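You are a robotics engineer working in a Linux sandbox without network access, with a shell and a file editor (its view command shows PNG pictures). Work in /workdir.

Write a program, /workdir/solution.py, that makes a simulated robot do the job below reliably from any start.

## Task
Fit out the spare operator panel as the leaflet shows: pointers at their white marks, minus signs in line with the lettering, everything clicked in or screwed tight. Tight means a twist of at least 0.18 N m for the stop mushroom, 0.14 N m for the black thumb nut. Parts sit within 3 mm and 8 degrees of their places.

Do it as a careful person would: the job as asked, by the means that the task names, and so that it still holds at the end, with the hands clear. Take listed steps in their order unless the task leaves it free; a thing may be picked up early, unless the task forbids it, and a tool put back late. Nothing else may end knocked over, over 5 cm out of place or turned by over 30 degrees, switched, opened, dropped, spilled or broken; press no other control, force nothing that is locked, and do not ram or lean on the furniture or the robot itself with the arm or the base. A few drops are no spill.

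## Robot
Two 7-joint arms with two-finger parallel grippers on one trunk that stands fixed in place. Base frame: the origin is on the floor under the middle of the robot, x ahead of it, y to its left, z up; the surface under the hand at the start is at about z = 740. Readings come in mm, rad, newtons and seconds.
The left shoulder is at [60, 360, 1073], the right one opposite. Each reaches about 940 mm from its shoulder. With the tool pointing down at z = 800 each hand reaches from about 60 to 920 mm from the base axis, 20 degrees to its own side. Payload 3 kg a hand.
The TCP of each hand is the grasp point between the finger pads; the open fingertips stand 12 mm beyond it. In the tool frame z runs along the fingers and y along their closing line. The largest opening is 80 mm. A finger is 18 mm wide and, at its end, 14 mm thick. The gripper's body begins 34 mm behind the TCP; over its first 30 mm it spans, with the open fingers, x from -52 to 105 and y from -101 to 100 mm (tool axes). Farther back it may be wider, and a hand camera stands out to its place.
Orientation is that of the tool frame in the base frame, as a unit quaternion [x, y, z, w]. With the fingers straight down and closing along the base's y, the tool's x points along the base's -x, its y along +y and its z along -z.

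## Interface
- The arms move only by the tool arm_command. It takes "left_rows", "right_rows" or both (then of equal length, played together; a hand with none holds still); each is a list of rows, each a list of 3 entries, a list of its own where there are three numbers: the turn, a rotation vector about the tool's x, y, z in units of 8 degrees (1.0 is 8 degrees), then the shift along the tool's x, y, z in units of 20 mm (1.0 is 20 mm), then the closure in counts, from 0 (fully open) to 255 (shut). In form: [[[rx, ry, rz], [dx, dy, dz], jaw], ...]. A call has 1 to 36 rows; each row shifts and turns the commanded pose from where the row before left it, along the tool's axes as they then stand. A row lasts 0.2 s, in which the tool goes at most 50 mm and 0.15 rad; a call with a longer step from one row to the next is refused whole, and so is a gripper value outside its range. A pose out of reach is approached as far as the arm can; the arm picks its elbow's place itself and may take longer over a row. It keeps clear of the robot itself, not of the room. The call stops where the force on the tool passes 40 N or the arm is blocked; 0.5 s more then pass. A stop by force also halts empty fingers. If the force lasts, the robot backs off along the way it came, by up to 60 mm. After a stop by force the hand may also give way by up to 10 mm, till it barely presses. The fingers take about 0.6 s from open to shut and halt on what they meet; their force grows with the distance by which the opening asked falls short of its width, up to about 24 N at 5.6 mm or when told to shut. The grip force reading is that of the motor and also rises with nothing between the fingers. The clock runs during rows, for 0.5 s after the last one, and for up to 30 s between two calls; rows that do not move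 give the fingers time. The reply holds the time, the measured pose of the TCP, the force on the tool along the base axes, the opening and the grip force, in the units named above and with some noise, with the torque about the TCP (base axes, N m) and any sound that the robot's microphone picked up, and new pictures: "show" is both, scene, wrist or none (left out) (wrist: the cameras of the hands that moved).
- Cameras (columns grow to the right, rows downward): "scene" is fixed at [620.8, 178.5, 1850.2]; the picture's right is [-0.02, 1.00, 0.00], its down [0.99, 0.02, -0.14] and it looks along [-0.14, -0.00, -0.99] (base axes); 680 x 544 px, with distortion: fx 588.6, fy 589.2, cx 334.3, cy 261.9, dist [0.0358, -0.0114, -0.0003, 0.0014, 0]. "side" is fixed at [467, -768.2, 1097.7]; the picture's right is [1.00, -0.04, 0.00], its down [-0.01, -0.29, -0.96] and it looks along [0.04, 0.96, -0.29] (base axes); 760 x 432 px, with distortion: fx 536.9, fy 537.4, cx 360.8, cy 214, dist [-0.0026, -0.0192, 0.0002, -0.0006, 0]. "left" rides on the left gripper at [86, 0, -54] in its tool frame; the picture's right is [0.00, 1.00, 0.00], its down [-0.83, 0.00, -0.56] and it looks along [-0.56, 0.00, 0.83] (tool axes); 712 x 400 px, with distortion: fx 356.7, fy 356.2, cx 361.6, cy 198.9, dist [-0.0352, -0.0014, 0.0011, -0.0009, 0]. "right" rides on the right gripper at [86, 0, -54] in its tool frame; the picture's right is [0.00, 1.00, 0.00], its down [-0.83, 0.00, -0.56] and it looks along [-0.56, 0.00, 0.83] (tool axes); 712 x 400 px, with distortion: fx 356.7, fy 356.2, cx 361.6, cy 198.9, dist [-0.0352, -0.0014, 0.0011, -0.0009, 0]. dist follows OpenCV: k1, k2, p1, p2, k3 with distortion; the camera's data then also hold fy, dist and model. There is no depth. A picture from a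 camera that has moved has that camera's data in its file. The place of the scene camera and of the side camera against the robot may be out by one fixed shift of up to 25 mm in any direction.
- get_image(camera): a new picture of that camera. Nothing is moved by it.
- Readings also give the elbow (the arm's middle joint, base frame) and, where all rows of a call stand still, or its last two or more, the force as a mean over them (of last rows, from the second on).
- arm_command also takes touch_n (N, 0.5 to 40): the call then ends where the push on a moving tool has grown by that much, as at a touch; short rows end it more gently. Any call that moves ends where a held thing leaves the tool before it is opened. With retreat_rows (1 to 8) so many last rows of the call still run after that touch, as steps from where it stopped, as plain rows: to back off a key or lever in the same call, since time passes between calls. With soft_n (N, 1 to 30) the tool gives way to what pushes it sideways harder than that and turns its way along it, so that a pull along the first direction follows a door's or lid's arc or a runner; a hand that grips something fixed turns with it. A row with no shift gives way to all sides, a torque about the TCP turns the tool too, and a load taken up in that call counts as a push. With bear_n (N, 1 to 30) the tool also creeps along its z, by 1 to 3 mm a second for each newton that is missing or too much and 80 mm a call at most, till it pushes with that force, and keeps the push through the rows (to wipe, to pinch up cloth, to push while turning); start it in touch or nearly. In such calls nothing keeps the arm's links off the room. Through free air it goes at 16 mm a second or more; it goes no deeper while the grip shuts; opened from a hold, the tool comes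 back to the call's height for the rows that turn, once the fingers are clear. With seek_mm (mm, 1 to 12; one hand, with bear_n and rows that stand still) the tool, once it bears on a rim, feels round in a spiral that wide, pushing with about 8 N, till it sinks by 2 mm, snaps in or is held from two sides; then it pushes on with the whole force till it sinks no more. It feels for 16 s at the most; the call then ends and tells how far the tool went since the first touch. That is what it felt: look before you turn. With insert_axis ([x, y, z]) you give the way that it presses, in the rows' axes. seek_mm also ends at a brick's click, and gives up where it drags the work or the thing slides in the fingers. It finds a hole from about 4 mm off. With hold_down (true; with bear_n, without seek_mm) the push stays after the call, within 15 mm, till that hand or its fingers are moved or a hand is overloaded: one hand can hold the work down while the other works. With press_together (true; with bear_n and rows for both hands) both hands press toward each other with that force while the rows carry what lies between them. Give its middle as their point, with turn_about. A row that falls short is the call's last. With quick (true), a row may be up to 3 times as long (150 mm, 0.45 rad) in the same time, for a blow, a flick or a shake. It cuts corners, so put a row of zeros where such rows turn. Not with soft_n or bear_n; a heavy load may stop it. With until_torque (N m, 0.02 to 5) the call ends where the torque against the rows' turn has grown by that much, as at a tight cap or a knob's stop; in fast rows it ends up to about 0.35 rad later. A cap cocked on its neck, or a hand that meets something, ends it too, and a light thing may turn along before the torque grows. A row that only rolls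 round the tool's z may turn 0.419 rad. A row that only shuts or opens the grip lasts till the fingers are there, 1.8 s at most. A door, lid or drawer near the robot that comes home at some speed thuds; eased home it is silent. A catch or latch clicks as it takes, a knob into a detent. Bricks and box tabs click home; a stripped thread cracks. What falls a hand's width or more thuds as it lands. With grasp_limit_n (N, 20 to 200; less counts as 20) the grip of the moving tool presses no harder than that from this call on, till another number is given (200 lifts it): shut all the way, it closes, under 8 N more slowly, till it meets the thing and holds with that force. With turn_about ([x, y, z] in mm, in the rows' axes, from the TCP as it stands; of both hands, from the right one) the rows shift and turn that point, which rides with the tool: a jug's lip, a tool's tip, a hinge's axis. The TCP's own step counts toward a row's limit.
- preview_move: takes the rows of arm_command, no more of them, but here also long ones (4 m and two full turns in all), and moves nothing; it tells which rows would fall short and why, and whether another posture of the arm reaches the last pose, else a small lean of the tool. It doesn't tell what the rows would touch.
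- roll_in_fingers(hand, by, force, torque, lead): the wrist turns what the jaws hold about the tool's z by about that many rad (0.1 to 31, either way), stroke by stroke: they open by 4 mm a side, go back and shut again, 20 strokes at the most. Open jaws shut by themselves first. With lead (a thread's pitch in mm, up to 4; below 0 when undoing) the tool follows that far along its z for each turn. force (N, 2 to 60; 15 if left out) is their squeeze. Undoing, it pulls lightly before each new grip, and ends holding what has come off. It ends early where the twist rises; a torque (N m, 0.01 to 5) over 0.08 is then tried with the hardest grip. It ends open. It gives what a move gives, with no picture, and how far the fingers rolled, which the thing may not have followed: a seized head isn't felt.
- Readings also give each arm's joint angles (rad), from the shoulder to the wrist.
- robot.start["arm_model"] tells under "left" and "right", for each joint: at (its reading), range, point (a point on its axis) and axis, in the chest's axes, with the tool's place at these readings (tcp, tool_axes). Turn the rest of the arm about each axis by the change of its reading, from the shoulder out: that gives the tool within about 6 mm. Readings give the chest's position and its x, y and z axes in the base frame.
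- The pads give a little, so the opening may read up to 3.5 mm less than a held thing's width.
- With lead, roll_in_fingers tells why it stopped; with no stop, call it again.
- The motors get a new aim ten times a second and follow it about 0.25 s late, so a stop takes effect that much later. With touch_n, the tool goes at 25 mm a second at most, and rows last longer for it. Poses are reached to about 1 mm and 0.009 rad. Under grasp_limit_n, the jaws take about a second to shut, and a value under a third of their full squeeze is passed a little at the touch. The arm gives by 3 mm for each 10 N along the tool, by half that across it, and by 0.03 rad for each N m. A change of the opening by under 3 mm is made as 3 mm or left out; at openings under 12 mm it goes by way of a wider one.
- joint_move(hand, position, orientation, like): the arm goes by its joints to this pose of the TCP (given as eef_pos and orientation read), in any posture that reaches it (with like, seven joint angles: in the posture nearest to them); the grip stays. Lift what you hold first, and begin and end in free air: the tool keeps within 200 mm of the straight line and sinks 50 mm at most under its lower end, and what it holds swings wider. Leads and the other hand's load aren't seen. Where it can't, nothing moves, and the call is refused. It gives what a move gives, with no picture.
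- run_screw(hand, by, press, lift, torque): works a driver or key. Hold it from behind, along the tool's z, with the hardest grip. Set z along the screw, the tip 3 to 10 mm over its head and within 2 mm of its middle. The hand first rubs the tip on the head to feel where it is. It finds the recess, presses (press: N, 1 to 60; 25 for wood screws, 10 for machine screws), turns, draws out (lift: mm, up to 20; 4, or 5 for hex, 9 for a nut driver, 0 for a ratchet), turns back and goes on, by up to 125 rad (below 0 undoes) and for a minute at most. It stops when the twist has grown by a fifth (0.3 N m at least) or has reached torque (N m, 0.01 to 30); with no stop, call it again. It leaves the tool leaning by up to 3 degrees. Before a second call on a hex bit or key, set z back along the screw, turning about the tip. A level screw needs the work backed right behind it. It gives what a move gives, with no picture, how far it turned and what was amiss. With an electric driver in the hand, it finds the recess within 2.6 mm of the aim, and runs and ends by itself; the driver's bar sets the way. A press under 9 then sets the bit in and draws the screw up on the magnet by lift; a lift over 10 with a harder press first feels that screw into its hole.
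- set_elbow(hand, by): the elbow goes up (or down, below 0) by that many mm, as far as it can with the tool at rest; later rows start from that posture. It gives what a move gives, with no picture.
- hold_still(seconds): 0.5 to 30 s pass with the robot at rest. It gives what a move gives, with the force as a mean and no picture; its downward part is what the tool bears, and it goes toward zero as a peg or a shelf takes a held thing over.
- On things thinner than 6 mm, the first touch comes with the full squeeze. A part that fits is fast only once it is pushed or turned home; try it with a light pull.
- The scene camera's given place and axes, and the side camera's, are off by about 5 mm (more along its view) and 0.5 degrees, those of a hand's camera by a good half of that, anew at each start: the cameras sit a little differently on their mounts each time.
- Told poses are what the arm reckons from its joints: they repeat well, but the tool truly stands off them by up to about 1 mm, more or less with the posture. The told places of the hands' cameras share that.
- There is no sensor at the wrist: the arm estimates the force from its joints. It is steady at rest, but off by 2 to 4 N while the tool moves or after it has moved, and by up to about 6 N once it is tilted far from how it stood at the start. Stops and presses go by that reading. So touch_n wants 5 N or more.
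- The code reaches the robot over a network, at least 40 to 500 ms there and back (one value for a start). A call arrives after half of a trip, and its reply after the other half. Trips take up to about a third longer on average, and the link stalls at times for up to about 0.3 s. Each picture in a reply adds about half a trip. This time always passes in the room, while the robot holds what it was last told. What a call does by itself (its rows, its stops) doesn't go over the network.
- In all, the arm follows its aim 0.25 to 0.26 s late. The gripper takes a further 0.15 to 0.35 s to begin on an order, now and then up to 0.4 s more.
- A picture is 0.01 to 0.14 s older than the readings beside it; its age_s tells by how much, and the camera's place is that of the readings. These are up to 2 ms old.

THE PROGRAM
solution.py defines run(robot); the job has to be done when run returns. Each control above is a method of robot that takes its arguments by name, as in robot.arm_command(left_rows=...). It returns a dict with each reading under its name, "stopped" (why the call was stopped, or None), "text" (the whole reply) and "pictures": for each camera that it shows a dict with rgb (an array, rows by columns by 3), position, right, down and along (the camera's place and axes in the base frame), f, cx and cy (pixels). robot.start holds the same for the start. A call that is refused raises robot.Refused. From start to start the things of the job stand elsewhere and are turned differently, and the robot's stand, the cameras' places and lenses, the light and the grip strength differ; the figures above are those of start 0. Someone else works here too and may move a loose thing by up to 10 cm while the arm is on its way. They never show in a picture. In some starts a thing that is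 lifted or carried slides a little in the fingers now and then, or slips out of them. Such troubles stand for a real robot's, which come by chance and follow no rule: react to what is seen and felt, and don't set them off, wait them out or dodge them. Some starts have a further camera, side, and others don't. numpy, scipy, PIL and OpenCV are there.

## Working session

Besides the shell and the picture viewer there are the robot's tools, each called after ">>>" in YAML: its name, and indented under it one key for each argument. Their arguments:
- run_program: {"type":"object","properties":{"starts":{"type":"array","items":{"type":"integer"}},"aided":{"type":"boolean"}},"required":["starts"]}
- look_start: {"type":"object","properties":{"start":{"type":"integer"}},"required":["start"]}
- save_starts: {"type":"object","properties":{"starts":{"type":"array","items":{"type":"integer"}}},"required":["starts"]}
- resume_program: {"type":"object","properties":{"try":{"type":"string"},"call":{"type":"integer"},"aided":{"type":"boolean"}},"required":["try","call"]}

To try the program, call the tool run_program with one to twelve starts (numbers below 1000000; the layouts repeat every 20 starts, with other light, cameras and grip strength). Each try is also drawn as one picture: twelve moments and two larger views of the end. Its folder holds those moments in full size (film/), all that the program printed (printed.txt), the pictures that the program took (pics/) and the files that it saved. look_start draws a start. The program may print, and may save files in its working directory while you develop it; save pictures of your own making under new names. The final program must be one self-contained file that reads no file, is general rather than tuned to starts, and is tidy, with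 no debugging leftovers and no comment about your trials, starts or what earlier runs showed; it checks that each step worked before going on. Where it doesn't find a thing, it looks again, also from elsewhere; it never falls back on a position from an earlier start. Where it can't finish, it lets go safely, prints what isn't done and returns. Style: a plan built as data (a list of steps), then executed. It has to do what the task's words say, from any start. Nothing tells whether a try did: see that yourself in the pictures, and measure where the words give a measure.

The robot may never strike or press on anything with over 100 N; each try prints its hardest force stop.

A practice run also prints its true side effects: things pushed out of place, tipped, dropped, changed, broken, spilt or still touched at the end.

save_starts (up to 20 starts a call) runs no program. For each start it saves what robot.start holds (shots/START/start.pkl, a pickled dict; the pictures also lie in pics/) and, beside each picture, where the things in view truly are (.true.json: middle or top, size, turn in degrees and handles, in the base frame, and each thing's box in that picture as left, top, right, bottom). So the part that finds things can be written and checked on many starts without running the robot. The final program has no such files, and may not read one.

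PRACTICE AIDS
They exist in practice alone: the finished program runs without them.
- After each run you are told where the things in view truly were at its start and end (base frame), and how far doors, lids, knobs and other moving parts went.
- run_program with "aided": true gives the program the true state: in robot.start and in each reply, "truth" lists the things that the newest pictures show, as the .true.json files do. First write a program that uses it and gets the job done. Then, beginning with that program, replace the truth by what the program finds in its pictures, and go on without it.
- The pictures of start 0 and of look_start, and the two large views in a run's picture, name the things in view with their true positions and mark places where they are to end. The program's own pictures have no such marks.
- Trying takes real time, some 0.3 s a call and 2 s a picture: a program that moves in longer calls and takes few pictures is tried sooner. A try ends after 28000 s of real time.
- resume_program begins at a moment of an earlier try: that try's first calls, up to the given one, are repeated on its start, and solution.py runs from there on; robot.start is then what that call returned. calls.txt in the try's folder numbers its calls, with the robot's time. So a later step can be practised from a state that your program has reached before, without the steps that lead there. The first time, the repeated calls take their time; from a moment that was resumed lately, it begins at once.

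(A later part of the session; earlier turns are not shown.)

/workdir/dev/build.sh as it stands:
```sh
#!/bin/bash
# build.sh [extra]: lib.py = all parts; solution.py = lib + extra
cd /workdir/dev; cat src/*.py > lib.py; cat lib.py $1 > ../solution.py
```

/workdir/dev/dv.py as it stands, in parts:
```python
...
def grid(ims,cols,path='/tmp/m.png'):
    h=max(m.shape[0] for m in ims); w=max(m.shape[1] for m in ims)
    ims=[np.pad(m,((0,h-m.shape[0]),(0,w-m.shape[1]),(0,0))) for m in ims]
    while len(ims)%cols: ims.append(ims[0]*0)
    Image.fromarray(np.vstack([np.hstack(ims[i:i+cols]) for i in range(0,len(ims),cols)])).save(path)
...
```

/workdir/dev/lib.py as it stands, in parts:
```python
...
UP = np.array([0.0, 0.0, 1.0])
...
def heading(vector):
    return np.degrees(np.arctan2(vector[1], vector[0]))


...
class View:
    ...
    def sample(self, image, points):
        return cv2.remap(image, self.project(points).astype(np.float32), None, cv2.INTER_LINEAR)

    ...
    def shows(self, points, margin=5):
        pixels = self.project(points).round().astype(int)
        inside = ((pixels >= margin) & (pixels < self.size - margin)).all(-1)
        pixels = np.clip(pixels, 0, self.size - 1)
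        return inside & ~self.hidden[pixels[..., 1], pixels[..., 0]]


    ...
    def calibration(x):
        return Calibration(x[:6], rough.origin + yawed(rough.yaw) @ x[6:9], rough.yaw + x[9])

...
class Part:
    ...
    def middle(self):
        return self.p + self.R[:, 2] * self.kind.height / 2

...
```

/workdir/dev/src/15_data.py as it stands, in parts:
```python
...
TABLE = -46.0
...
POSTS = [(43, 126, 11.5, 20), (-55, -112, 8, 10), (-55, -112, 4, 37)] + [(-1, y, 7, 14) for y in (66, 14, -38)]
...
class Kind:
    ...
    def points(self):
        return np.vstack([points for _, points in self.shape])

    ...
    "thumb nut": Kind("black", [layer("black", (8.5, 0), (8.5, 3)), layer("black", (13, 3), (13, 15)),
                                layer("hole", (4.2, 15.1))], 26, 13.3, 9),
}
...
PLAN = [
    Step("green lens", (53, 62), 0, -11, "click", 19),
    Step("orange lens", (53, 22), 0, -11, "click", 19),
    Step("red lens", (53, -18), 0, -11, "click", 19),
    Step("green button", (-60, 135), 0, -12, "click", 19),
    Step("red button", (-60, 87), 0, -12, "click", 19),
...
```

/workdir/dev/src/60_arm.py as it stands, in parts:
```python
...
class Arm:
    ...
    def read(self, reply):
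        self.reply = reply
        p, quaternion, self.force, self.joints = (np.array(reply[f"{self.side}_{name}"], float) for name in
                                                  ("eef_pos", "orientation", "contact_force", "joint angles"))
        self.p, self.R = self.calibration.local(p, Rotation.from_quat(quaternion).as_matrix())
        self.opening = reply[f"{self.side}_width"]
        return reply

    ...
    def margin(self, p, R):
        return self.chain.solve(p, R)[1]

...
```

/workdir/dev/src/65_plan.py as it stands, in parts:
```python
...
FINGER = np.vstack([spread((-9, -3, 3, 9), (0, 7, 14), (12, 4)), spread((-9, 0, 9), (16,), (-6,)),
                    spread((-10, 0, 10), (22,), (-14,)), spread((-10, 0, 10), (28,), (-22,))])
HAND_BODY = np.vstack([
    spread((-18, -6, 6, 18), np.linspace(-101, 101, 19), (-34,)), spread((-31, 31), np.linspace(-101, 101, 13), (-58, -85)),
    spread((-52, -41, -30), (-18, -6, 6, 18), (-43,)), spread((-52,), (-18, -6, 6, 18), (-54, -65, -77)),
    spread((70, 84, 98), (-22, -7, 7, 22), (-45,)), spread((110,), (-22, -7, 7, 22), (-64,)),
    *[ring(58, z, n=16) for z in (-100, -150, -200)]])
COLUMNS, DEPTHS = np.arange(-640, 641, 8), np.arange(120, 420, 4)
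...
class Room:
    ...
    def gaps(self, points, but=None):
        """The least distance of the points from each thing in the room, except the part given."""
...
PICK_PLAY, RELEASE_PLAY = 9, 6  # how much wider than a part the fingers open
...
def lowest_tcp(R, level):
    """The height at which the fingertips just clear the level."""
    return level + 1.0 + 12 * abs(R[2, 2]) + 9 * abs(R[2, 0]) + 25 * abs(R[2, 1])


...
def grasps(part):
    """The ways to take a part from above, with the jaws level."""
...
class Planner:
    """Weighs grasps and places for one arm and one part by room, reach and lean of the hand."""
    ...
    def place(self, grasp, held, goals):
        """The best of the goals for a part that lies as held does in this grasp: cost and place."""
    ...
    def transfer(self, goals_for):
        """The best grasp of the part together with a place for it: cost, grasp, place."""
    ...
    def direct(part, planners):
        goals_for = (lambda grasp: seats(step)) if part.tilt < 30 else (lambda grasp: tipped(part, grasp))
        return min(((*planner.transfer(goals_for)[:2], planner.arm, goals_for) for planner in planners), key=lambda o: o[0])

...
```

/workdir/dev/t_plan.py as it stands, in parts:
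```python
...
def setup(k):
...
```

```bash
cd /workdir/dev; cat src/60_arm.py src/65_plan.py src/70_job.py; cat t_plan.py dv.py
```

```text
# ---------------------------------------------------------------- the arms

RESTING = np.array([0.2, 0.0, 0.0, 2.1, 0.0, 1.0, 0.0])


class Chain:
    """An arm's joints, to tell ahead which poses it reaches and with how much to spare."""

    def __init__(self, model, chest, calibration):
        self.at, self.limits = np.array(model["at"], float), np.array(model["range"], float)
        self.points, axes = calibration.local(np.add(model["point"], chest), np.transpose(model["axis"]))
        self.tcp, self.tool = calibration.local(np.add(model["tcp"], chest), np.transpose(model["tool_axes"]))
        self.axes = axes.T
        self.limits[3, 0], self.limits[5, 0] = 0.55, -0.35  # short of a straight elbow and a folded wrist

    def forward(self, joints):
        R, shift, axes, points = np.eye(3), np.zeros(3), [], []
        for axis, point, angle in zip(self.axes, self.points, joints - self.at):
            axes.append(R @ axis)
            points.append(R @ point + shift)
            R = R @ cv2.Rodrigues(axis * angle)[0]
            shift = points[-1] - R @ point
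        return R @ self.tcp + shift, R @ self.tool, np.array(axes), np.array(points)

    def solve(self, p, R):
        """The joint angles for a pose, elbow up, and the least margin (rad) to a joint's end."""
        joints, (low, high) = RESTING.copy(), self.limits.T
        joints[6] = np.radians(heading((self.forward(joints)[1].T @ R)[:, 0])) * np.sign(self.axes[6] @ self.tool[:, 2])
        for _ in range(25):
            at, axes_now, axes, points = self.forward(joints)
            error = np.r_[(p - at) / 300, cv2.Rodrigues(R @ axes_now.T)[0][:, 0]]
            jacobian = np.c_[np.cross(axes, at - points) / 300, axes].T
            pull = -0.3 * joints * [0, 0, 1, 0, 0.3, 0, 0]
            step = pull + jacobian.T @ np.linalg.solve(jacobian @ jacobian.T + 0.002 * np.eye(6), error - jacobian @ pull)
            joints += step / max(1, abs(step).max() / 0.5)
            joints[:6] = np.clip(joints, low, high)[:6]
            if abs(error).max() < 0.003:
                break
        joints[6] = wrapped(joints[6] - self.limits[6].mean(), 2 * np.pi) + self.limits[6].mean()
        margin = np.minimum(joints - low, high - joints).min()
        return joints, margin if abs(error).max() < 0.01 else -1.0

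    def roll_between(self, start, end):
        """How far the tool rolls about its own z when the joints go straight from start to end."""
        axes = [self.forward(joints)[1] for joints in np.linspace(start, end, 8)]
        return sum(turn_of(a.T @ b)[2] for a, b in zip(axes, axes[1:]))


class Arm:
    def __init__(self, robot, side):
        self.robot, self.side, self.sign = robot, side, 1 if side == "left" else -1
        self.jaw, self.reply = 0, robot.start
        self.adopt(Calibration(np.zeros(6), ROUGH_PANEL))

    def adopt(self, calibration):
        self.calibration = calibration
        self.chain = Chain(self.robot.start["arm_model"][self.side], self.robot.start["chest position"], calibration)
        self.read(self.reply)

    def read(self, reply):
        self.reply = reply
        p, quaternion, self.force, self.joints = (np.array(reply[f"{self.side}_{name}"], float) for name in
                                                  ("eef_pos", "orientation", "contact_force", "joint angles"))
        self.p, self.R = self.calibration.local(p, Rotation.from_quat(quaternion).as_matrix())
        self.opening = reply[f"{self.side}_width"]
        return reply

    def bearing(self, p):
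        return heading(p - self.chain.points[0])

    def margin(self, p, R):
        return self.chain.solve(p, R)[1]

    def strain(self, p, R):
        """A cost for how hard the pose and the space above it are to reach."""
        margin = min(self.margin(p, R), self.margin(p + 100 * UP, R))
        return 0.08 / margin if margin > 0.05 else np.inf

    def play(self, rows, **options):
        for first in range(0, len(rows), 36):
            self.read(self.robot.arm_command(**{f"{self.side}_rows": rows[first:first + 36]}, **options))
            self.jaw = rows[-1][2]
            if self.reply["stopped"]:
                break
        return self.reply

    def still(self, rows=2):
        return [[[0, 0, 0], [0, 0, 0], self.jaw]] * rows

    def move(self, p, R=None, step=45, rest=0, **options):
        """Go straight to a pose, rolling the way round that the wrist allows."""
        R = self.R if R is None else R
        tilt = swing(UP, self.R.T @ R[:, 2])
        roll = heading((turn(tilt).T @ self.R.T @ R)[:, 0])
        if abs(roll) > 3 or np.linalg.norm(p - self.p) > 150:
            needed = self.chain.roll_between(self.joints, self.chain.solve(p, R)[0])
            roll = needed + wrapped(roll - needed)
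        count = int(np.ceil(max(np.linalg.norm(p - self.p) / step, np.hypot(np.linalg.norm(tilt), roll) / 8.2, 1)))
        axes = [self.R @ turn(tilt * t) @ yawed(roll * t) for t in np.linspace(0, 1, count + 1)]
        rows = [[(turn_of(a.T @ b) / 8).tolist(), (a.T @ (p - self.p) / count / 20).tolist(), self.jaw]
                for a, b in zip(axes, axes[1:])]
        return self.play(rows + self.still(rest), **options)

    def open_to(self, width):
        """Set the opening that the next rows ask for."""
        self.jaw = int(np.clip(255 * (1 - width / 80), 0, 255))

    def look(self):
        return View(self.robot.get_image(camera=self.side)["pictures"][self.side], self.opening, self.calibration)


# ---------------------------------------------------------------- room for the hand

def spread(xs, ys, zs):
    return np.array(list(product(xs, ys, zs)), float)


FINGER = np.vstack([spread((-9, -3, 3, 9), (0, 7, 14), (12, 4)), spread((-9, 0, 9), (16,), (-6,)),
                    spread((-10, 0, 10), (22,), (-14,)), spread((-10, 0, 10), (28,), (-22,))])
HAND_BODY = np.vstack([
    spread((-18, -6, 6, 18), np.linspace(-101, 101, 19), (-34,)), spread((-31, 31), np.linspace(-101, 101, 13), (-58, -85)),
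    spread((-52, -41, -30), (-18, -6, 6, 18), (-43,)), spread((-52,), (-18, -6, 6, 18), (-54, -65, -77)),
    spread((70, 84, 98), (-22, -7, 7, 22), (-45,)), spread((110,), (-22, -7, 7, 22), (-64,)),
    *[ring(58, z, n=16) for z in (-100, -150, -200)]])
COLUMNS, DEPTHS = np.arange(-640, 641, 8), np.arange(120, 420, 4)
LEAFLET_LEAN, CARTON_TOP = 0.56, TABLE + 90


class Room:
    """What the hand has to keep clear of."""

    def __init__(self):
        self.loose, self.fitted = [], []
        self.free = np.zeros((len(DEPTHS), len(COLUMNS)), bool)
        self.brown = self.free.copy()
        self.front, self.leaning = np.full(len(COLUMNS), DEPTHS[0]), np.zeros(len(COLUMNS), bool)

    def map_back(self, scene):
        """Note how far back the table is clear, and whether the leaning leaflet or a carton ends it."""
        cells = spread(DEPTHS, COLUMNS, (TABLE,)).reshape(*self.free.shape, 3)
        rgb, shown = scene.view.sample(scene.rgb, cells), scene.view.shows(cells)
        self.free |= shown & table_coloured(rgb)
        self.brown |= shown & (rgb[..., 0] > 1.35 * rgb[..., 2])
        taken = ~self.free
        for part in self.loose:
            taken &= np.hypot(*np.moveaxis(cells - part.middle, 2, 0)[:2]) > part.kind.radius + 18

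        def share_behind(mask):
            return cv2.blur(np.float32(mask), (3, 12), anchor=(1, 0), borderType=cv2.BORDER_REPLICATE)

        starts = taken & (share_behind(taken) > 0.6)
        starts[-1] = True
        first = starts.argmax(0)
        self.front = minimum_filter1d(DEPTHS[first], 3)
        self.leaning = share_behind(self.brown)[first, np.arange(len(first))] < 0.2

    def gaps(self, points, but=None):
        """The least distance of the points from each thing in the room, except the part given."""
        solids = np.array([(x, y, r, z) for x, y, r, z in POSTS]
                          + [(*part.middle[:2], np.hypot(*(part.points - part.middle)[:, :2].T).max(), part.points[:, 2].max())
                             for part in self.loose + self.fitted if part is not but])
        aside = np.hypot(points[:, :1] - solids[:, 0], points[:, 1:2] - solids[:, 1]) - solids[:, 2]
        blocks = [np.maximum((abs(points[:, :2]) - half).max(1), points[:, 2] - top).min()
                  for half, top in ((PANEL_HALF, 0), (FEET_HALF, TABLE + 5))]
        column = np.clip(np.round((points[:, 1] - COLUMNS[0]) / 8).astype(int), 0, len(COLUMNS) - 1)
        setback = np.where(self.leaning[column], LEAFLET_LEAN * (points[:, 2] - TABLE), 200 * (points[:, 2] > CARTON_TOP))
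        return np.r_[np.maximum(aside, points[:, 2:] - solids[:, 3]).min(0), blocks, points[:, 2].min() - TABLE,
                     (self.front[column] + setback - points[:, 0]).min() - 4]

    def crowding(self, p, R, opening, level, but):
        """A cost for how near the hand comes to things; infinite where it may touch one."""
        finger = FINGER + [0, opening / 2, 0]
        points = np.vstack([finger, finger * [1, -1, 1], HAND_BODY]) @ R.T + p
        tips = np.arange(len(points)) < 2 * len(finger)
        points[tips, 2] = np.maximum(points[tips, 2], level + 7)  # the fingertips are meant to come near their level
        gaps = self.gaps(points, but)
        return np.inf if gaps.min() < 1.5 else 3 * np.exp(-gaps / 3).sum()


# ---------------------------------------------------------------- choosing grasps

PICK_PLAY, RELEASE_PLAY = 9, 6  # how much wider than a part the fingers open
TURNING_SPOTS = [(-8, 143), (-14, -146)]  # at the panel's ends, where a tipped hand has room below it


@dataclass(eq=False)
class Grasp:
    p: np.ndarray
    R: np.ndarray
    width: float


@dataclass(eq=False)
class Place:
    p: np.ndarray
    R: np.ndarray
    goal: Part   # where the part is to be
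    short: float  # by how much the fingertips keep it from getting there


def lowest_tcp(R, level):
    """The height at which the fingertips just clear the level."""
    return level + 1.0 + 12 * abs(R[2, 2]) + 9 * abs(R[2, 0]) + 25 * abs(R[2, 1])


def pitch_of(R):
    return np.degrees(np.arccos(np.clip(-R[2, 2], -1, 1)))


def grasps(part):
    """The ways to take a part from above, with the jaws level."""
    kind, axis = part.kind, part.R[:, 2]
    if abs(axis[2]) < 0.8:
        along = heading(axis)
        ways = ([(along + yaw, kind.width, part.p + axis * kind.waist) for yaw in (0, 180)]
                + [(along + yaw, kind.height, part.middle) for yaw in (90, 270)])
    else:
        yaws = heading(part.R[:, 0]) + np.arange(0, 360, 90) if kind.square else range(0, 360, 15)
        width = kind.width if axis[2] > 0 or kind.square else 2 * kind.radius
        point = part.p + axis * (kind.grip if axis[2] > 0 else kind.waist - 4)
        ways = [(yaw, width, point) for yaw in yaws]
    for (yaw, width, point), pitch in product(ways, (0, 10, -10, 20, -20, 30, -30)):
        R = tool_axes(yaw, pitch)
        yield Grasp(np.r_[point[:2], max(point[2], lowest_tcp(R, part.level))], R, width)


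def seats(step):
    home = step.home
    return [Part(home.name, home.p, yawed(yaw) @ home.R) for yaw in range(0, 360, home.kind.period or 15)]


def tipped(part, grasp):
    """The part tipped about the jaws' line to its next resting attitude on the way to upright."""
    wanted = part.kind.side if part.tilt > 140 else 0
    tips = [turn(grasp.R[:, 1] * sign * (part.tilt - wanted)) @ part.R for sign in (1, -1)]
    return [resting(part.name, xy, yawed(yaw) @ R, 0) for R in tips if abs(R[2, 2] - np.cos(np.radians(wanted))) < 0.05
            for xy in TURNING_SPOTS for yaw in range(0, 360, 15)]


class Planner:
    """Weighs grasps and places for one arm and one part by room, reach and lean of the hand."""

    def __init__(self, room, arm, part):
        self.room, self.arm, self.part, self.known = room, arm, part, {}

    def cost(self, p, R, opening, level):
        key = (*np.round(p * 2), *np.round(R.ravel() * 100), opening)
            cost = np.inf if pitch_of(R) > 79 else self.room.crowding(p, R, opening, level, self.part)
            self.known[key] = cost + self.arm.strain(p, R) + pitch_of(R) / 25 if cost < np.inf else cost

    def place(self, grasp, held, goals):
        """The best of the goals for a part that lies as held does in this grasp: cost and place."""
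        best = np.inf, None
        for goal in goals:
            motion = goal.R @ held.R.T
            p, R = goal.p + motion @ (grasp.p - held.p), motion @ grasp.R
            short = max(0, lowest_tcp(R, goal.level) - 0.5 - p[2])
            if short < 4.5:
                p = p + UP * short
                cost = (self.cost(p, R, grasp.width + RELEASE_PLAY, goal.level) + short / 2
                        + np.linalg.norm(turn_of(motion)) / 400)
                if cost < best[0]:
                    best = cost, Place(p, R, goal, short)
        return best

    def transfer(self, goals_for):
        """The best grasp of the part together with a place for it: cost, grasp, place."""
        costs = [(self.cost(grasp.p, grasp.R, grasp.width + PICK_PLAY, self.part.level), grasp) for grasp in grasps(self.part)]
        best = np.inf, None, None
        for cost, grasp in sorted(costs, key=lambda pair: pair[0]):
            if cost >= best[0]:
                break
            more, place = self.place(grasp, self.part, goals_for(grasp))
            if cost + more < best[0]:
                best = cost + more, grasp, place
        return best

    def clear_spots(self):
        """A few roomy places on the table that both arms reach with ease."""
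        spots = spread(range(-300, 101, 25), range(-425, 426, 25), (TABLE + 10,))
        room = np.array([np.delete(self.room.gaps(spot[None], self.part), -2).min() for spot in spots])
        reach = np.hypot(*(spots - self.arm.chain.points[0])[:, :2].T)
        merit = np.minimum(room, 110) - 0.4 * np.maximum(abs(reach - 540) - 60, 0) - 0.05 * abs(spots[:, 1])
        return spots[np.argsort(-merit)[:3], :2]


def choose(room, arms, part, step):
    """What to do next with a part: seat it, else tip it up, else move it to where that can be done.

    Gives the cost, the arm, the grasp, and a function that lists the goals for a grasp.
    """
    def direct(part, planners):
        goals_for = (lambda grasp: seats(step)) if part.tilt < 30 else (lambda grasp: tipped(part, grasp))
        return min(((*planner.transfer(goals_for)[:2], planner.arm, goals_for) for planner in planners), key=lambda o: o[0])

    planners = [Planner(room, arm, part) for arm in arms]
    best = direct(part, planners)
    if best[0] < 9:
        return best
    for planner in planners:
        for xy in planner.clear_spots():
            for yaw in range(0, 360, 45) if part.tilt > 30 or part.kind.period else (0,):
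                moved = resting(part.name, xy, yawed(yaw) @ part.R, TABLE)
                goals = [moved] if part.tilt > 30 or part.kind.period else [
                    Part(part.name, moved.p, yawed(yaw) @ moved.R) for yaw in range(0, 360, 15)]
                cost, grasp, _ = planner.transfer(lambda grasp: goals)
                if cost + 4 < best[0]:
                    cost += 4 + direct(moved, [Planner(room, arm, moved) for arm in arms])[0]
                    if cost < best[0]:
                        best = cost, grasp, planner.arm, lambda grasp, goals=goals: goals
    return best


# ---------------------------------------------------------------- the job

class Trouble(Exception):
    """A step didn't work out."""


class Job:
    def __init__(self, robot):
        self.robot = robot
        self.arms = [Arm(robot, side) for side in ("left", "right")]
        self.active = None

    def park(self, arm):
        if arm.p[2] < TABLE_LEVEL + 150:
            arm.move(np.r_[arm.p[:2], TABLE_LEVEL + 170])
        arm.move(np.array([350, 540 * arm.sign, TABLE_LEVEL + 330]), tool_axes(30 * arm.sign))

    def use(self, arm):
        """Only one arm at a time is over the work."""
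        if self.active not in (None, arm):
            self.park(self.active)
        self.active = arm

    def view_of(self, arm, target, distance, yaw, pitch):
        """Look at a point, with the tool swung further outward if that is what it takes to get there."""
        self.use(arm)
        poses = [looking_at(target, distance, yaw, pitch + extra) for extra in range(0, 31, 5)]
        arm.move(*next((pose for pose in poses if arm.margin(*pose) > 0.1), poses[0]), rest=1)
        return arm.look()

    def locate_panel(self):
        for arm in self.arms:
            self.park(arm)
        level = TABLE_LEVEL + PANEL_HEIGHT
        for arm, y in zip(self.arms * 2, (30, -30, 250, -250)):
            score, middle, yaw = find_panel(self.view_of(arm, np.array([630, y, level]), 420, 0, -18), level)
            if score > 0.38:
                return middle, yaw
        raise Trouble("the panel wasn't found")

    def calibrate_arm(self, arm, middle, yaw):
        """Views of the holes from several sides tell the panel's pose and how the camera sits."""
        views = []
        for v, swivel, distance, pitch in ((0, 0, 260, -28), (90, 0, 200, 0), (-80, 0, 200, 0), (-30, -70, 190, 0),
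                                           (30, -140, 190, 0), (30, 75, 190, 0),
                                           (0, 35, 230, -10), (0, -35, 230, -10), (0, -100, 230, 0)):
            target = middle + yawed(yaw) @ [-10, v * arm.sign, 0]
            views.append(self.view_of(arm, target, distance, arm.bearing(target) + swivel * arm.sign, pitch))
            if len(views) >= 6:
                arm.mount, arm.panel, arm.panel_yaw, misfit = calibrate(views, middle[2])
                print(f"{arm.side}: {arm.panel.round(1).tolist()} {arm.panel_yaw:.2f} {misfit:.2f}")
                if misfit < 0.35:
                    return
        raise Trouble(f"the {arm.side} arm couldn't measure the panel")

from dv import *
from multiprocessing import Pool
import os
cv2.setNumThreads(1)
class Rb: pass
def setup(k):
    d=next(datasets([k])); rb=Rb(); rb.start=pickle.load(open('../shots/%d/start.pkl'%k,'rb'))
    arms=[Arm(rb,s) for s in ('left','right')]
    for a in arms: a.adopt(d['C'][a.side])
    room=Room(); S=[Scene(v) for v in d['V']]
    if not os.path.exists('/tmp/inv%d.pkl'%k): pickle.dump([(f.name,f.p,f.R) for f in distinct([f for s in S for f in s.find(KINDS)],[s.name for s in PLAN])],open('/tmp/inv%d.pkl'%k,'wb'))
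    room.loose=[Part(*a) for a in pickle.load(open('/tmp/inv%d.pkl'%k,'rb'))]
    for s in S: room.map_back(s)
    return d,arms,room
def one(k):
    d,arms,room=setup(k); out='%d n%d:'%(k,len(room.loose)); tmax=0
    U,V=np.meshgrid(np.arange(400,60,-4.),np.arange(720,-720,-4.),indexing='ij'); P=np.stack([U,V,0*U-46],-1); acc=np.zeros(U.shape+(3,),np.uint8)
    for i in (3,7,0,4): v=d['V'][i]; m=v.shows(P); acc[m]=v.sample(v.rgb,P)[m]
    for y,f,l in zip(COLUMNS,room.front,room.leaning): cv2.circle(acc,(int((720-y)/4),int((400-f)/4)),1,(0,255,0) if l else (255,0,0),-1)
    for step in PLAN:
        for it in range(4):
            t=time.time(); part=min([p for p in room.loose if p.name==step.name],key=lambda p:np.linalg.norm(p.p-step.home.p))
            cost,g,arm,gf=choose(room,arms,part,step); tmax=max(tmax,time.time()-t)
            if cost==np.inf: out+=' [%s NONE %s]'%(step.name,part.middle.round()[:2]); room.loose.remove(part); break
            c,pl=Planner(room,arm,part).place(g,part,gf(g)); room.loose.remove(part)
            seated=np.allclose(pl.goal.p,step.home.p)
            if pl.goal.level<0: out+=' [%s MOVE %s%s c%.0f p%.0f w%.0f]'%(step.name,part.middle[:2].round().astype(int).tolist(),arm.side[0],cost,pitch_of(g.R),g.width)
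            elif not seated: out+=' tip%s%.0f/%.0f'%(arm.side[0],pitch_of(pl.R),cost)
            elif pitch_of(g.R)>1 or cost>4: out+=' (%s c%.1f p%.0f s%.1f)'%(step.name,cost,pitch_of(g.R),pl.short)
            if seated: room.fitted.append(step.home); break
            room.loose.append(pl.goal)
    return out+' t%.1f'%tmax,acc
if __name__=='__main__':
    R=Pool(2).map(one,list(map(int,sys.argv[1:])) or range(20),1)
    for r in R: print(r[0])
    grid([r[1] for r in R],4)
from lib import *
import pickle,time,glob,json,sys
from PIL import Image
np.set_printoptions(suppress=True,linewidth=200,precision=2)
def loadpic(path):
    path=path.replace('.png','')
    d=json.load(open(path+'.json')); d['rgb']=np.array(Image.open(path+'.png').convert('RGB')); return d
def grid(ims,cols,path='/tmp/m.png'):
    h=max(m.shape[0] for m in ims); w=max(m.shape[1] for m in ims)
    ims=[np.pad(m,((0,h-m.shape[0]),(0,w-m.shape[1]),(0,0))) for m in ims]
    while len(ims)%cols: ims.append(ims[0]*0)
    Image.fromarray(np.vstack([np.hstack(ims[i:i+cols]) for i in range(0,len(ims),cols)])).save(path)
NAME={'hand feed wheel':'hand wheel','pointer knob':'knob','white plus keycap':'plus keycap','yellow minus keycap':'minus keycap'}
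def true_part(t,cal):
    n=NAME.get(t['name'],t['name'].replace('lamp ','').replace('push ',''))
    R=yawed(t['yaw']+(90 if n=='knob' else 0))
    if 'lens' in n: R=yawed(t['yaw']+90)@turn([0,94,0])
    p=np.array(t['centre'])-R[:,2]*t['size'][2]/2-cal.origin.round(-1)*[1,1,0]-[0,0,786]
    return Part(n,p,R)
def datasets(only=None):
    for f in sorted(glob.glob('/workdir/runs/01[456]_start*/data.pkl'),key=lambda f:int(f.split('start')[1].split('/')[0])%20):
        s=int(f.split('start')[1].split('/')[0])
        if s in (22,28) or (only and s%20 not in only): continue
        d=pickle.load(open(f,'rb')); d['start']=s; d['dir']=f[:-8]; d['C']={}
        for side in ('left','right'):
            c=Calibration(*d['cal'][side]); top=np.mgrid[-80:81:4,-160:161:4,0:1][...,0].T
            V=[View(loadpic(f),80,c) for f in sorted(glob.glob(d['dir']+'pics/*%s.png'%side))[2:6]]
            c.grey=np.median(np.vstack([v.sample(v.rgb,top)[v.shows(top)] for v in V]),0); d['C'][side]=c
        d['truth']=[true_part(t,c) for t in json.load(open('/workdir/shots/%d/pics/000_scene.true.json'%(s%20)))['things']]
        d['V']=[View(p,w,d['C'][side]) for side,p,w in d['views']]
        yield d
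def crop(v,part,size=100,outline=True,text=''):
    c=v.project(part.middle); sc=size/(70*v.scale(part.middle))
    M=np.array([[sc,0,size/2-c[0]*sc],[0,sc,size/2-c[1]*sc]]); m=cv2.warpAffine(v.rgb,M,(size,size),flags=cv2.INTER_CUBIC)
    m=(255*(m/255.)**0.75).astype(np.uint8)
    if outline:
        P,_,_=model_edges(v,part.kind.shape,part.p,part.R)
        for q in v.project(P)@M[:,:2].T+M[:,2]: cv2.circle(m,(int(q[0]*16),int(q[1]*16)),6,(0,255,0),-1,cv2.LINE_AA,4)
    for i,t in enumerate(text.split('\n')): cv2.putText(m,t,(1,9+10*i),0,0.33,(255,255,0),1)
    return m
```

```bash
cd /workdir; ls; ls runs | tail -30; ls dev; ls /tmp/*.png | head -50; ls start0/pics
```

```text
dev
pics
runs
shots
solution.py
start0
006_start0
007_start0
008_start0
009_start0
010_start0
011_start0
012_start0
013_start0
014_start20
014_start35
015_start21
015_start22
015_start23
015_start24
015_start25
015_start26
015_start27
015_start28
015_start29
016_start30
016_start31
016_start32
016_start33
016_start34
016_start36
016_start37
016_start38
016_start39
016_start42
016_start48
__pycache__
base.py
build.sh
cal0.npy
cal0.py
crop.py
dv.py
exp.py
fitshape.py
geo.py
lib.py
mont.py
p1.py
panel0.py
panels.npy
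src
t_col.py
t_find.py
t_ik.py
t_plan.py
vis.py
x_data.py
/tmp/m.png
/tmp/m2.png
000_left.json
000_left.png
000_right.json
000_right.png
000_scene.json
000_scene.png
000_side.json
000_side.png
```

View /workdir/start0/pics/000_scene.png

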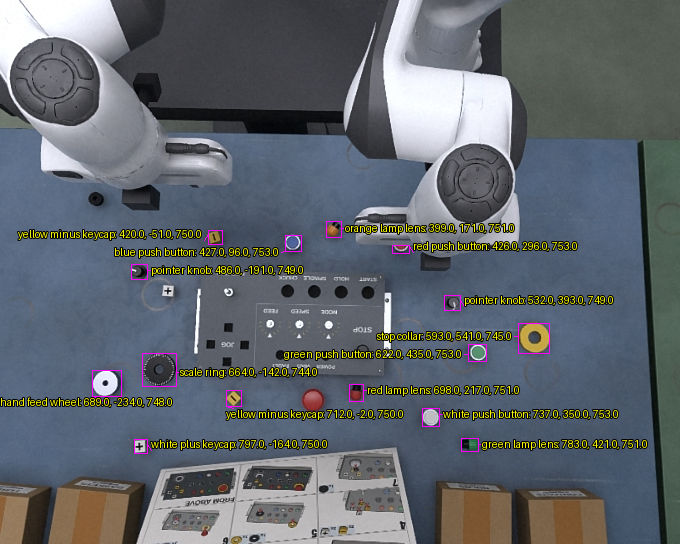

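```bash
cd /workdir; ls pics | head; ls runs; ls runs/002*/pics runs/003*/pics 2>/dev/null | head -40
```

```text
002_start0
003_start0
004_start0
005_start0
006_start0
007_start0
008_start0
009_start0
010_start0
011_start0
012_start0
013_start0
014_start20
014_start35
015_start21
015_start22
015_start23
015_start24
015_start25
015_start26
015_start27
015_start28
015_start29
016_start30
016_start31
016_start32
016_start33
016_start34
016_start36
016_start37
016_start38
016_start39
016_start42
016_start48
runs/002_start0/pics:
000_left.json
000_left.png
000_right.json
000_right.png
000_scene.json
000_scene.png
000_side.json
000_side.png
002_left.json
002_left.png
003_left.json
003_left.png
005_left.json
005_left.png
006_left.json
006_left.png
007_left.json
007_left.png
009_left.json
009_left.png

runs/003_start0/pics:
000_left.json
000_left.png
000_right.json
000_right.png
000_scene.json
000_scene.png
000_side.json
000_side.png
004_left.json
004_left.png
008_left.json
008_left.png
012_left.json
012_left.png
016_left.json
016_left.png
020_left.json
```

```bash
cd /workdir; python - <<'EOF'
from PIL import Image
import glob
fs=sorted(glob.glob('runs/002_start0/pics/*left.png'))
print(fs)
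import numpy as np
ims=[np.array(Image.open(f).convert('RGB')) for f in fs[1:7]]
while len(ims)%2: ims.append(ims[0]*0)
Image.fromarray(np.vstack([np.hstack(ims[i:i+2]) for i in range(0,len(ims),2)])).save('/tmp/m.png')
EOF
```

```text
['runs/002_start0/pics/000_left.png', 'runs/002_start0/pics/002_left.png', 'runs/002_start0/pics/003_left.png', 'runs/002_start0/pics/005_left.png', 'runs/002_start0/pics/006_left.png', 'runs/002_start0/pics/007_left.png', 'runs/002_start0/pics/009_left.png']
```

View /tmp/m.png

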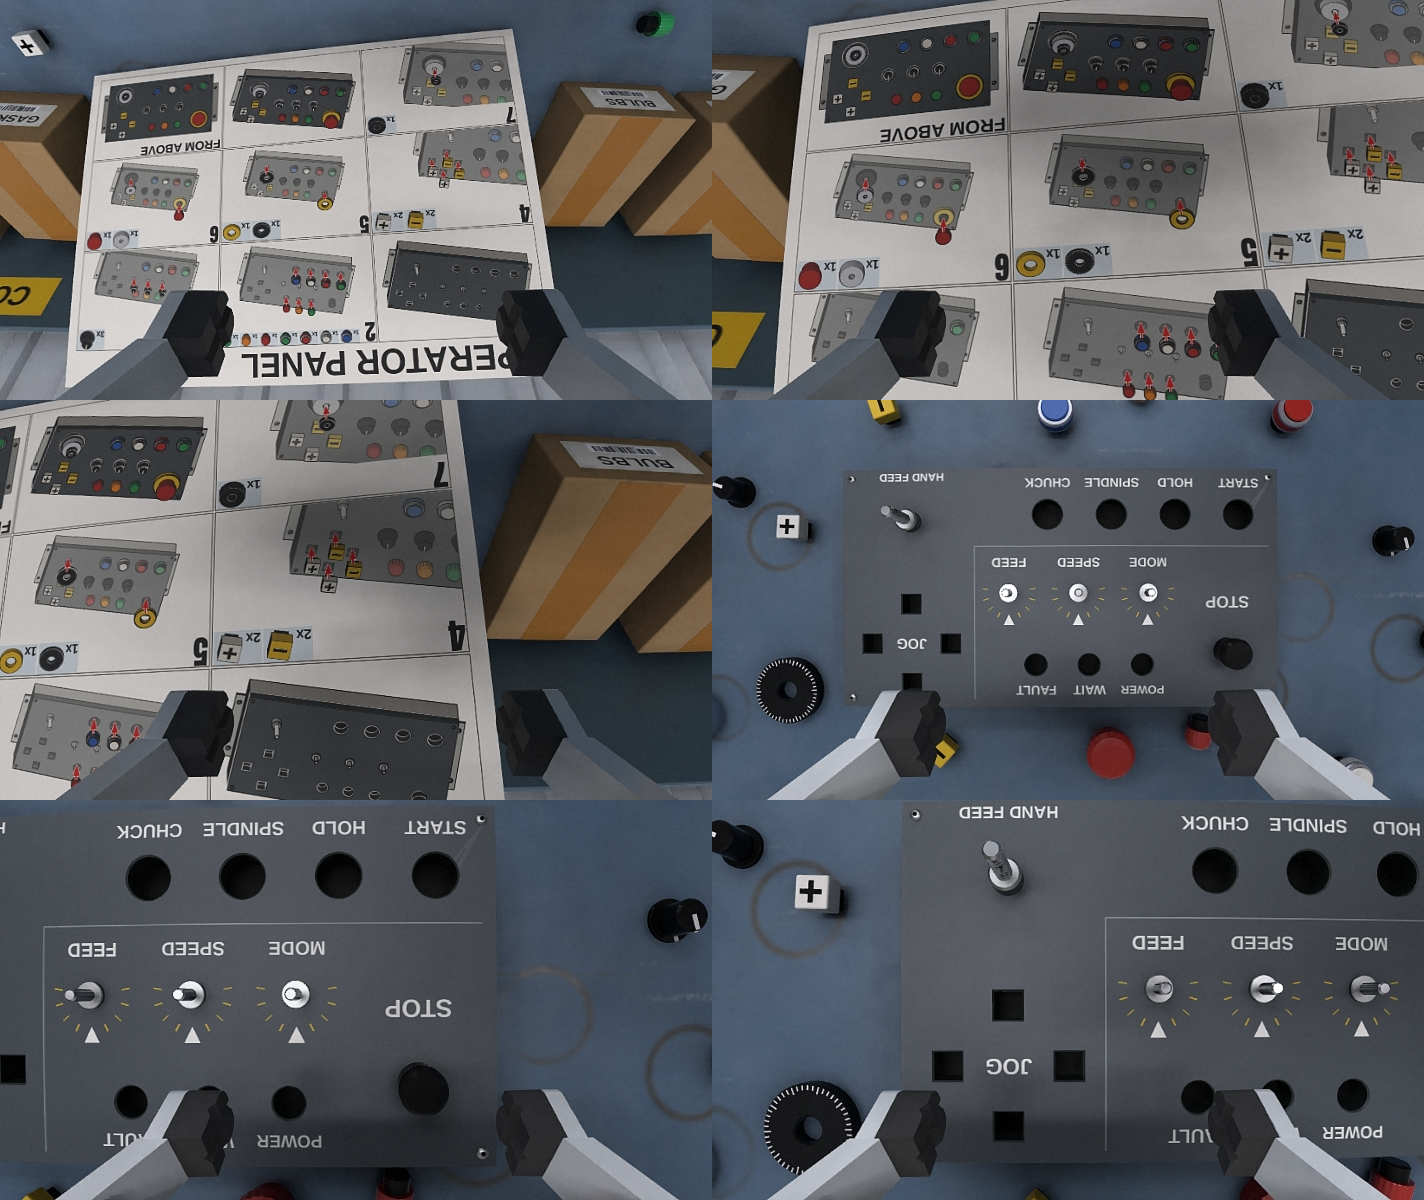

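```bash
cd /workdir/dev; python - <<'EOF'
s=open('src/65_plan.py').read()
s=s.replace('''            short = max(0, lowest_tcp(R, goal.level) - 0.5 - p[2])
            if short < 4.5:
                p = p + UP * short
                cost = (self.cost(p, R, grasp.width + RELEASE_PLAY, goal.level) + short / 2
''','''            level = max(goal.level, goal.points[:, 2].min())
            short = max(0, lowest_tcp(R, level) - 0.5 - p[2])
            if short < 4.5:
                p = p + UP * short
                cost = (self.cost(p, R, grasp.width + RELEASE_PLAY, level) + short / 2
''')
s=s.replace('''    def transfer(self, goals_for):
        """The best grasp of the part together with a place for it: cost, grasp, place."""
        costs = [(self.cost(grasp.p, grasp.R, grasp.width + PICK_PLAY, self.part.level), grasp) for grasp in grasps(self.part)]
''','''    def transfer(self, part, goals_for):
        """The best grasp of the part, lying thus, together with a place for it: cost, grasp, place."""
        costs = [(self.cost(grasp.p, grasp.R, grasp.width + PICK_PLAY, part.level), grasp) for grasp in grasps(part)]
''')
s=s.replace("self.place(grasp, self.part, goals_for(grasp))","self.place(grasp, part, goals_for(grasp))")
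s=s.replace("def direct(part, planners):","def direct(part):").replace("planner.transfer(goals_for)[:2]","planner.transfer(part, goals_for)[:2]").replace("direct(part, planners)","direct(part)")
s=s.replace("planner.transfer(lambda grasp: goals)","planner.transfer(part, lambda grasp: goals)").replace("direct(moved, [Planner(room, arm, moved) for arm in arms])","direct(moved)")
open('src/65_plan.py','w').write(s)
s=open('src/15_data.py').read()
s=s.replace('''26, 13.3, 9),''','''26, 16.5, 9),''')
open('src/15_data.py','w').write(s)
EOF
./build.sh; cat > t_none.py <<'EOF'
from t_plan import *
ims=[]
for k,name in [(6,'green lens'),(7,'red lens'),(9,'orange lens'),(14,'orange lens'),(16,'orange lens'),(18,'red lens'),(15,'hand wheel'),(19,'plus keycap')]:
    d,arms,room=setup(k)
    i=[s.name for s in PLAN].index(name)
    for s in PLAN[:i]:
        room.loose.remove(next(p for p in room.loose if p.name==s.name)); room.fitted.append(s.home)
    part=max([p for p in room.loose if p.name==name],key=lambda p:p.p[0] if name!='plus keycap' else -abs(p.p[0]-117))
    print(k,name,part.middle.round(),'axis %.0f'%heading(part.R[:,2]),'yaw %.0f'%heading(part.R[:,0]),'front',room.front[np.argmin(abs(COLUMNS-part.p[1]))], 'origin',arms[0].calibration.origin.round())
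    rows=[]
    for g in grasps(part):
        f=FINGER+[0,(g.width+PICK_PLAY)/2,0]; P=np.vstack([f,f*[1,-1,1],HAND_BODY])@g.R.T+g.p
        tips=np.arange(len(P))<2*len(f); P[tips,2]=np.maximum(P[tips,2],TABLE+7)
        gp=room.gaps(P,part); names=['post%d'%i for i in range(len(POSTS))]+[p.name for p in room.loose+room.fitted if p is not part]+['panel','feet','table','back']
        m=[min(a.margin(g.p,g.R),a.margin(g.p+100*UP,g.R)) for a in arms]
        rows.append((min(gp.min(),max(m)*100),'   yaw %.0f pitch %.0f w%.0f gap %.1f %s margins %.2f %.2f'%(heading(-g.R[:,0]*[1,1,0]) if 1 else 0,-np.degrees(np.arcsin(g.R[2,0])),g.width,gp.min(),names[gp.argmin()],*m)))
    for r in sorted(rows,key=lambda r:-r[0])[:4]: print(r[1])
    U,V=np.meshgrid(np.arange(130,-130,-1.)+part.middle[0],np.arange(150,-150,-1.)+part.middle[1],indexing='ij'); P=np.stack([U,V,0*U-36],-1)
    v=max(d['V'],key=lambda v:v.shows(P).mean()+v.shows(part.middle[None])[0]); ims.append(v.sample(v.rgb,P))
grid(ims,4)
EOF
export OMP_NUM_THREADS=1 OPENBLAS_NUM_THREADS=1; time python t_none.py
```

```text
6 green lens [146.  36. -35.] axis 123 yaw -57 front 208 origin [630. -50. 786.]
   yaw 33 pitch -0 w28 gap 1.0 panel margins -1.00 0.12
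   yaw -147 pitch -0 w28 gap 0.5 back margins -1.00 0.12
   yaw 123 pitch -10 w22 gap -1.3 panel margins -0.06 0.20
   yaw -147 pitch -10 w28 gap -1.3 panel margins 0.18 0.37
7 red lens [105. 166. -35.] axis 150 yaw -30 front 216 origin [580.  51. 786.]
   yaw -120 pitch -0 w28 gap 1.0 panel margins 0.91 -1.00
   yaw -120 pitch 10 w28 gap 0.8 panel margins 0.94 -1.00
   yaw 60 pitch -10 w28 gap 0.8 panel margins 0.94 -1.00
   yaw 60 pitch -0 w28 gap 0.8 post0 margins 0.80 -1.00
9 orange lens [158.  90. -35.] axis 30 yaw -150 front 212 origin [579.  -0. 786.]
   yaw -150 pitch -10 w22 gap 1.4 back margins 0.76 0.27
   yaw 30 pitch -0 w22 gap 1.3 green lens margins 0.72 -1.00
   yaw -150 pitch -20 w22 gap 0.9 panel margins 0.78 0.54
   yaw 30 pitch -10 w22 gap -1.8 back margins 0.63 -1.00
14 orange lens [224. 357. -35.] axis -132 yaw 48 front 272 origin [579.  51. 786.]
   yaw -42 pitch 30 w28 gap -14.7 back margins 0.72 -1.00
   yaw 138 pitch -30 w28 gap -14.7 back margins 0.32 -1.00
   yaw -42 pitch 20 w28 gap -22.7 back margins 0.75 -1.00
   yaw 138 pitch -20 w28 gap -22.7 back margins 0.07 -1.00
16 orange lens [116.  67. -35.] axis 129 yaw -51 front 208 origin [581. -50. 786.]
   yaw 39 pitch -10 w28 gap -3.3 post0 margins 0.70 0.44
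   yaw -141 pitch 10 w28 gap -3.3 post0 margins 0.70 0.40
   yaw 39 pitch -20 w28 gap -3.3 panel margins 0.62 -1.00
   yaw -141 pitch 20 w28 gap -3.3 panel margins 0.62 -1.00
18 red lens [158. -21. -35.] axis -54 yaw 126 front 236 origin [628.  51. 786.]
   yaw 36 pitch -0 w28 gap 1.0 panel margins 0.03 -1.00
   yaw -144 pitch -0 w28 gap 1.0 panel margins 0.03 -1.00
   yaw -144 pitch -10 w28 gap -1.3 panel margins 0.34 0.09
   yaw -54 pitch 10 w22 gap -4.0 panel margins 0.44 -1.00
15 hand wheel [ 166. -143.  -38.] axis 0 yaw 0 front 260 origin [731.  49. 786.]
   yaw -0 pitch -0 w46 gap 2.1 plus keycap margins -1.00 -1.00
   yaw -0 pitch 10 w46 gap -3.7 panel margins -1.00 -1.00
   yaw -0 pitch -10 w46 gap 7.0 table margins -1.00 -1.00
   yaw -0 pitch 20 w46 gap -21.9 panel margins -1.00 -1.00
19 plus keycap [117. -63. -36.] axis 0 yaw 42 front 208 origin [629.   1. 787.]
   yaw 132 pitch 20 w20 gap 0.1 panel margins -1.00 0.43
   yaw -48 pitch -20 w20 gap 0.1 panel margins -1.00 0.43
   yaw 132 pitch 10 w20 gap -0.6 panel margins -1.00 0.57
   yaw -48 pitch -10 w20 gap -0.6 panel margins -1.00 0.57
real	0m15.863s
user	0m15.503s
sys	0m0.243s
```

View /tmp/m.png

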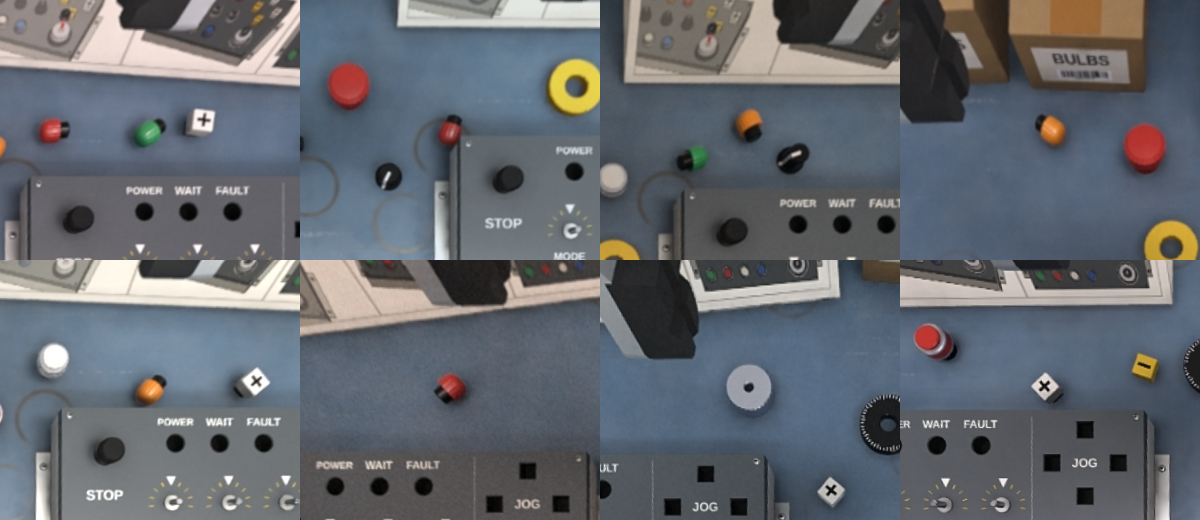

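```bash
cd /workdir; for r in 010 011 012 013; do echo == $r; tail -25 runs/${r}_start0/printed.txt | cut -c1-330; done; tail -12 runs/013_start0/calls.txt | cut -c1-250; sed -n 1,80p dev/exp.py
```

```text
== 010
== 011
== 012
== 013
93 280.9 s roll_in_fingers
94 281.2 s get_image
95 282.8 s arm_command
96 284.2 s arm_command
97 297.2 s roll_in_fingers
98 297.5 s get_image
99 299.5 s arm_command
100 300.8 s arm_command
101 310.9 s roll_in_fingers
102 311.2 s get_image
103 312.8 s arm_command
104 314.2 s arm_command
from base import *
LOG=open('log.txt','w')
def log(*a): print(*a,file=LOG,flush=True)
def note(A,tag):
    b=[l for l in brief(A.r) if 'mean force' not in l]
    log(tag,'t',A.r['time'],'p',A.p.tolist(),'cz',round(A.pc[2],1),'F',A.F.tolist(),'Tz',A.T[2],'w',A.w,*b)
def site(A,u,v):
    return np.array([579.45+u,100.85+v,786.1]) if A.side=='left' else np.array([581.35,98.5,787.5])+rz(0.2)@[u,v,0]
def exact(A,p,Q):
    A.go(p,Q,still=2)
    e=A.p-p
    if np.abs(e).max()>0.25: A.go(A.pc-e,Q,still=2)
def pick(A,xy,yaw,h,width,lim=200):
    z=(740.2 if A.side=='left' else 741.4)+h
    Q=rz(yaw)@DOWN; op=int(np.clip(255*(1-(width+14)/80),0,255))
    A.go([A.pc[0],A.pc[1],880],jaw=op); A.go([*xy,880],Q)
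    exact(A,np.array([*xy,z+30]),Q)
    A.go(A.pc-[0,0,30],step=10,still=2,touch_n=10)
    A.still(1,255,grasp_limit_n=lim); note(A,'grip')
    A.go([A.pc[0],A.pc[1],880])
def hover(A,s,yaw,h):
    Q=rz(yaw)@DOWN
    A.go([s[0],s[1],880],Q); exact(A,s+[0,0,h],Q); A.pic(); note(A,'hover')
def steps(A,s,n,d=1.0,fmax=30):
    out=[]
    for i in range(n):
        r=A.go(A.pc-[0,0,d],still=2)
        snd=[l for l in brief(r) if 'mean force' not in l]
        out.append('%.1f:%.0f,%.0f,%.1f%s'%(A.p[2]-s[2],A.F[0],A.F[1],A.F[2],snd or ''))
        if A.F[2]>fmax or r['stopped']: break
    log(' '.join(out))
def release(A,width):
    A.go(A.p)
    A.still(4,int(255*(1-(width+8)/80))); A.go(A.pc+[0,0,35],still=1,show='wrist'); note(A,'rel')
```

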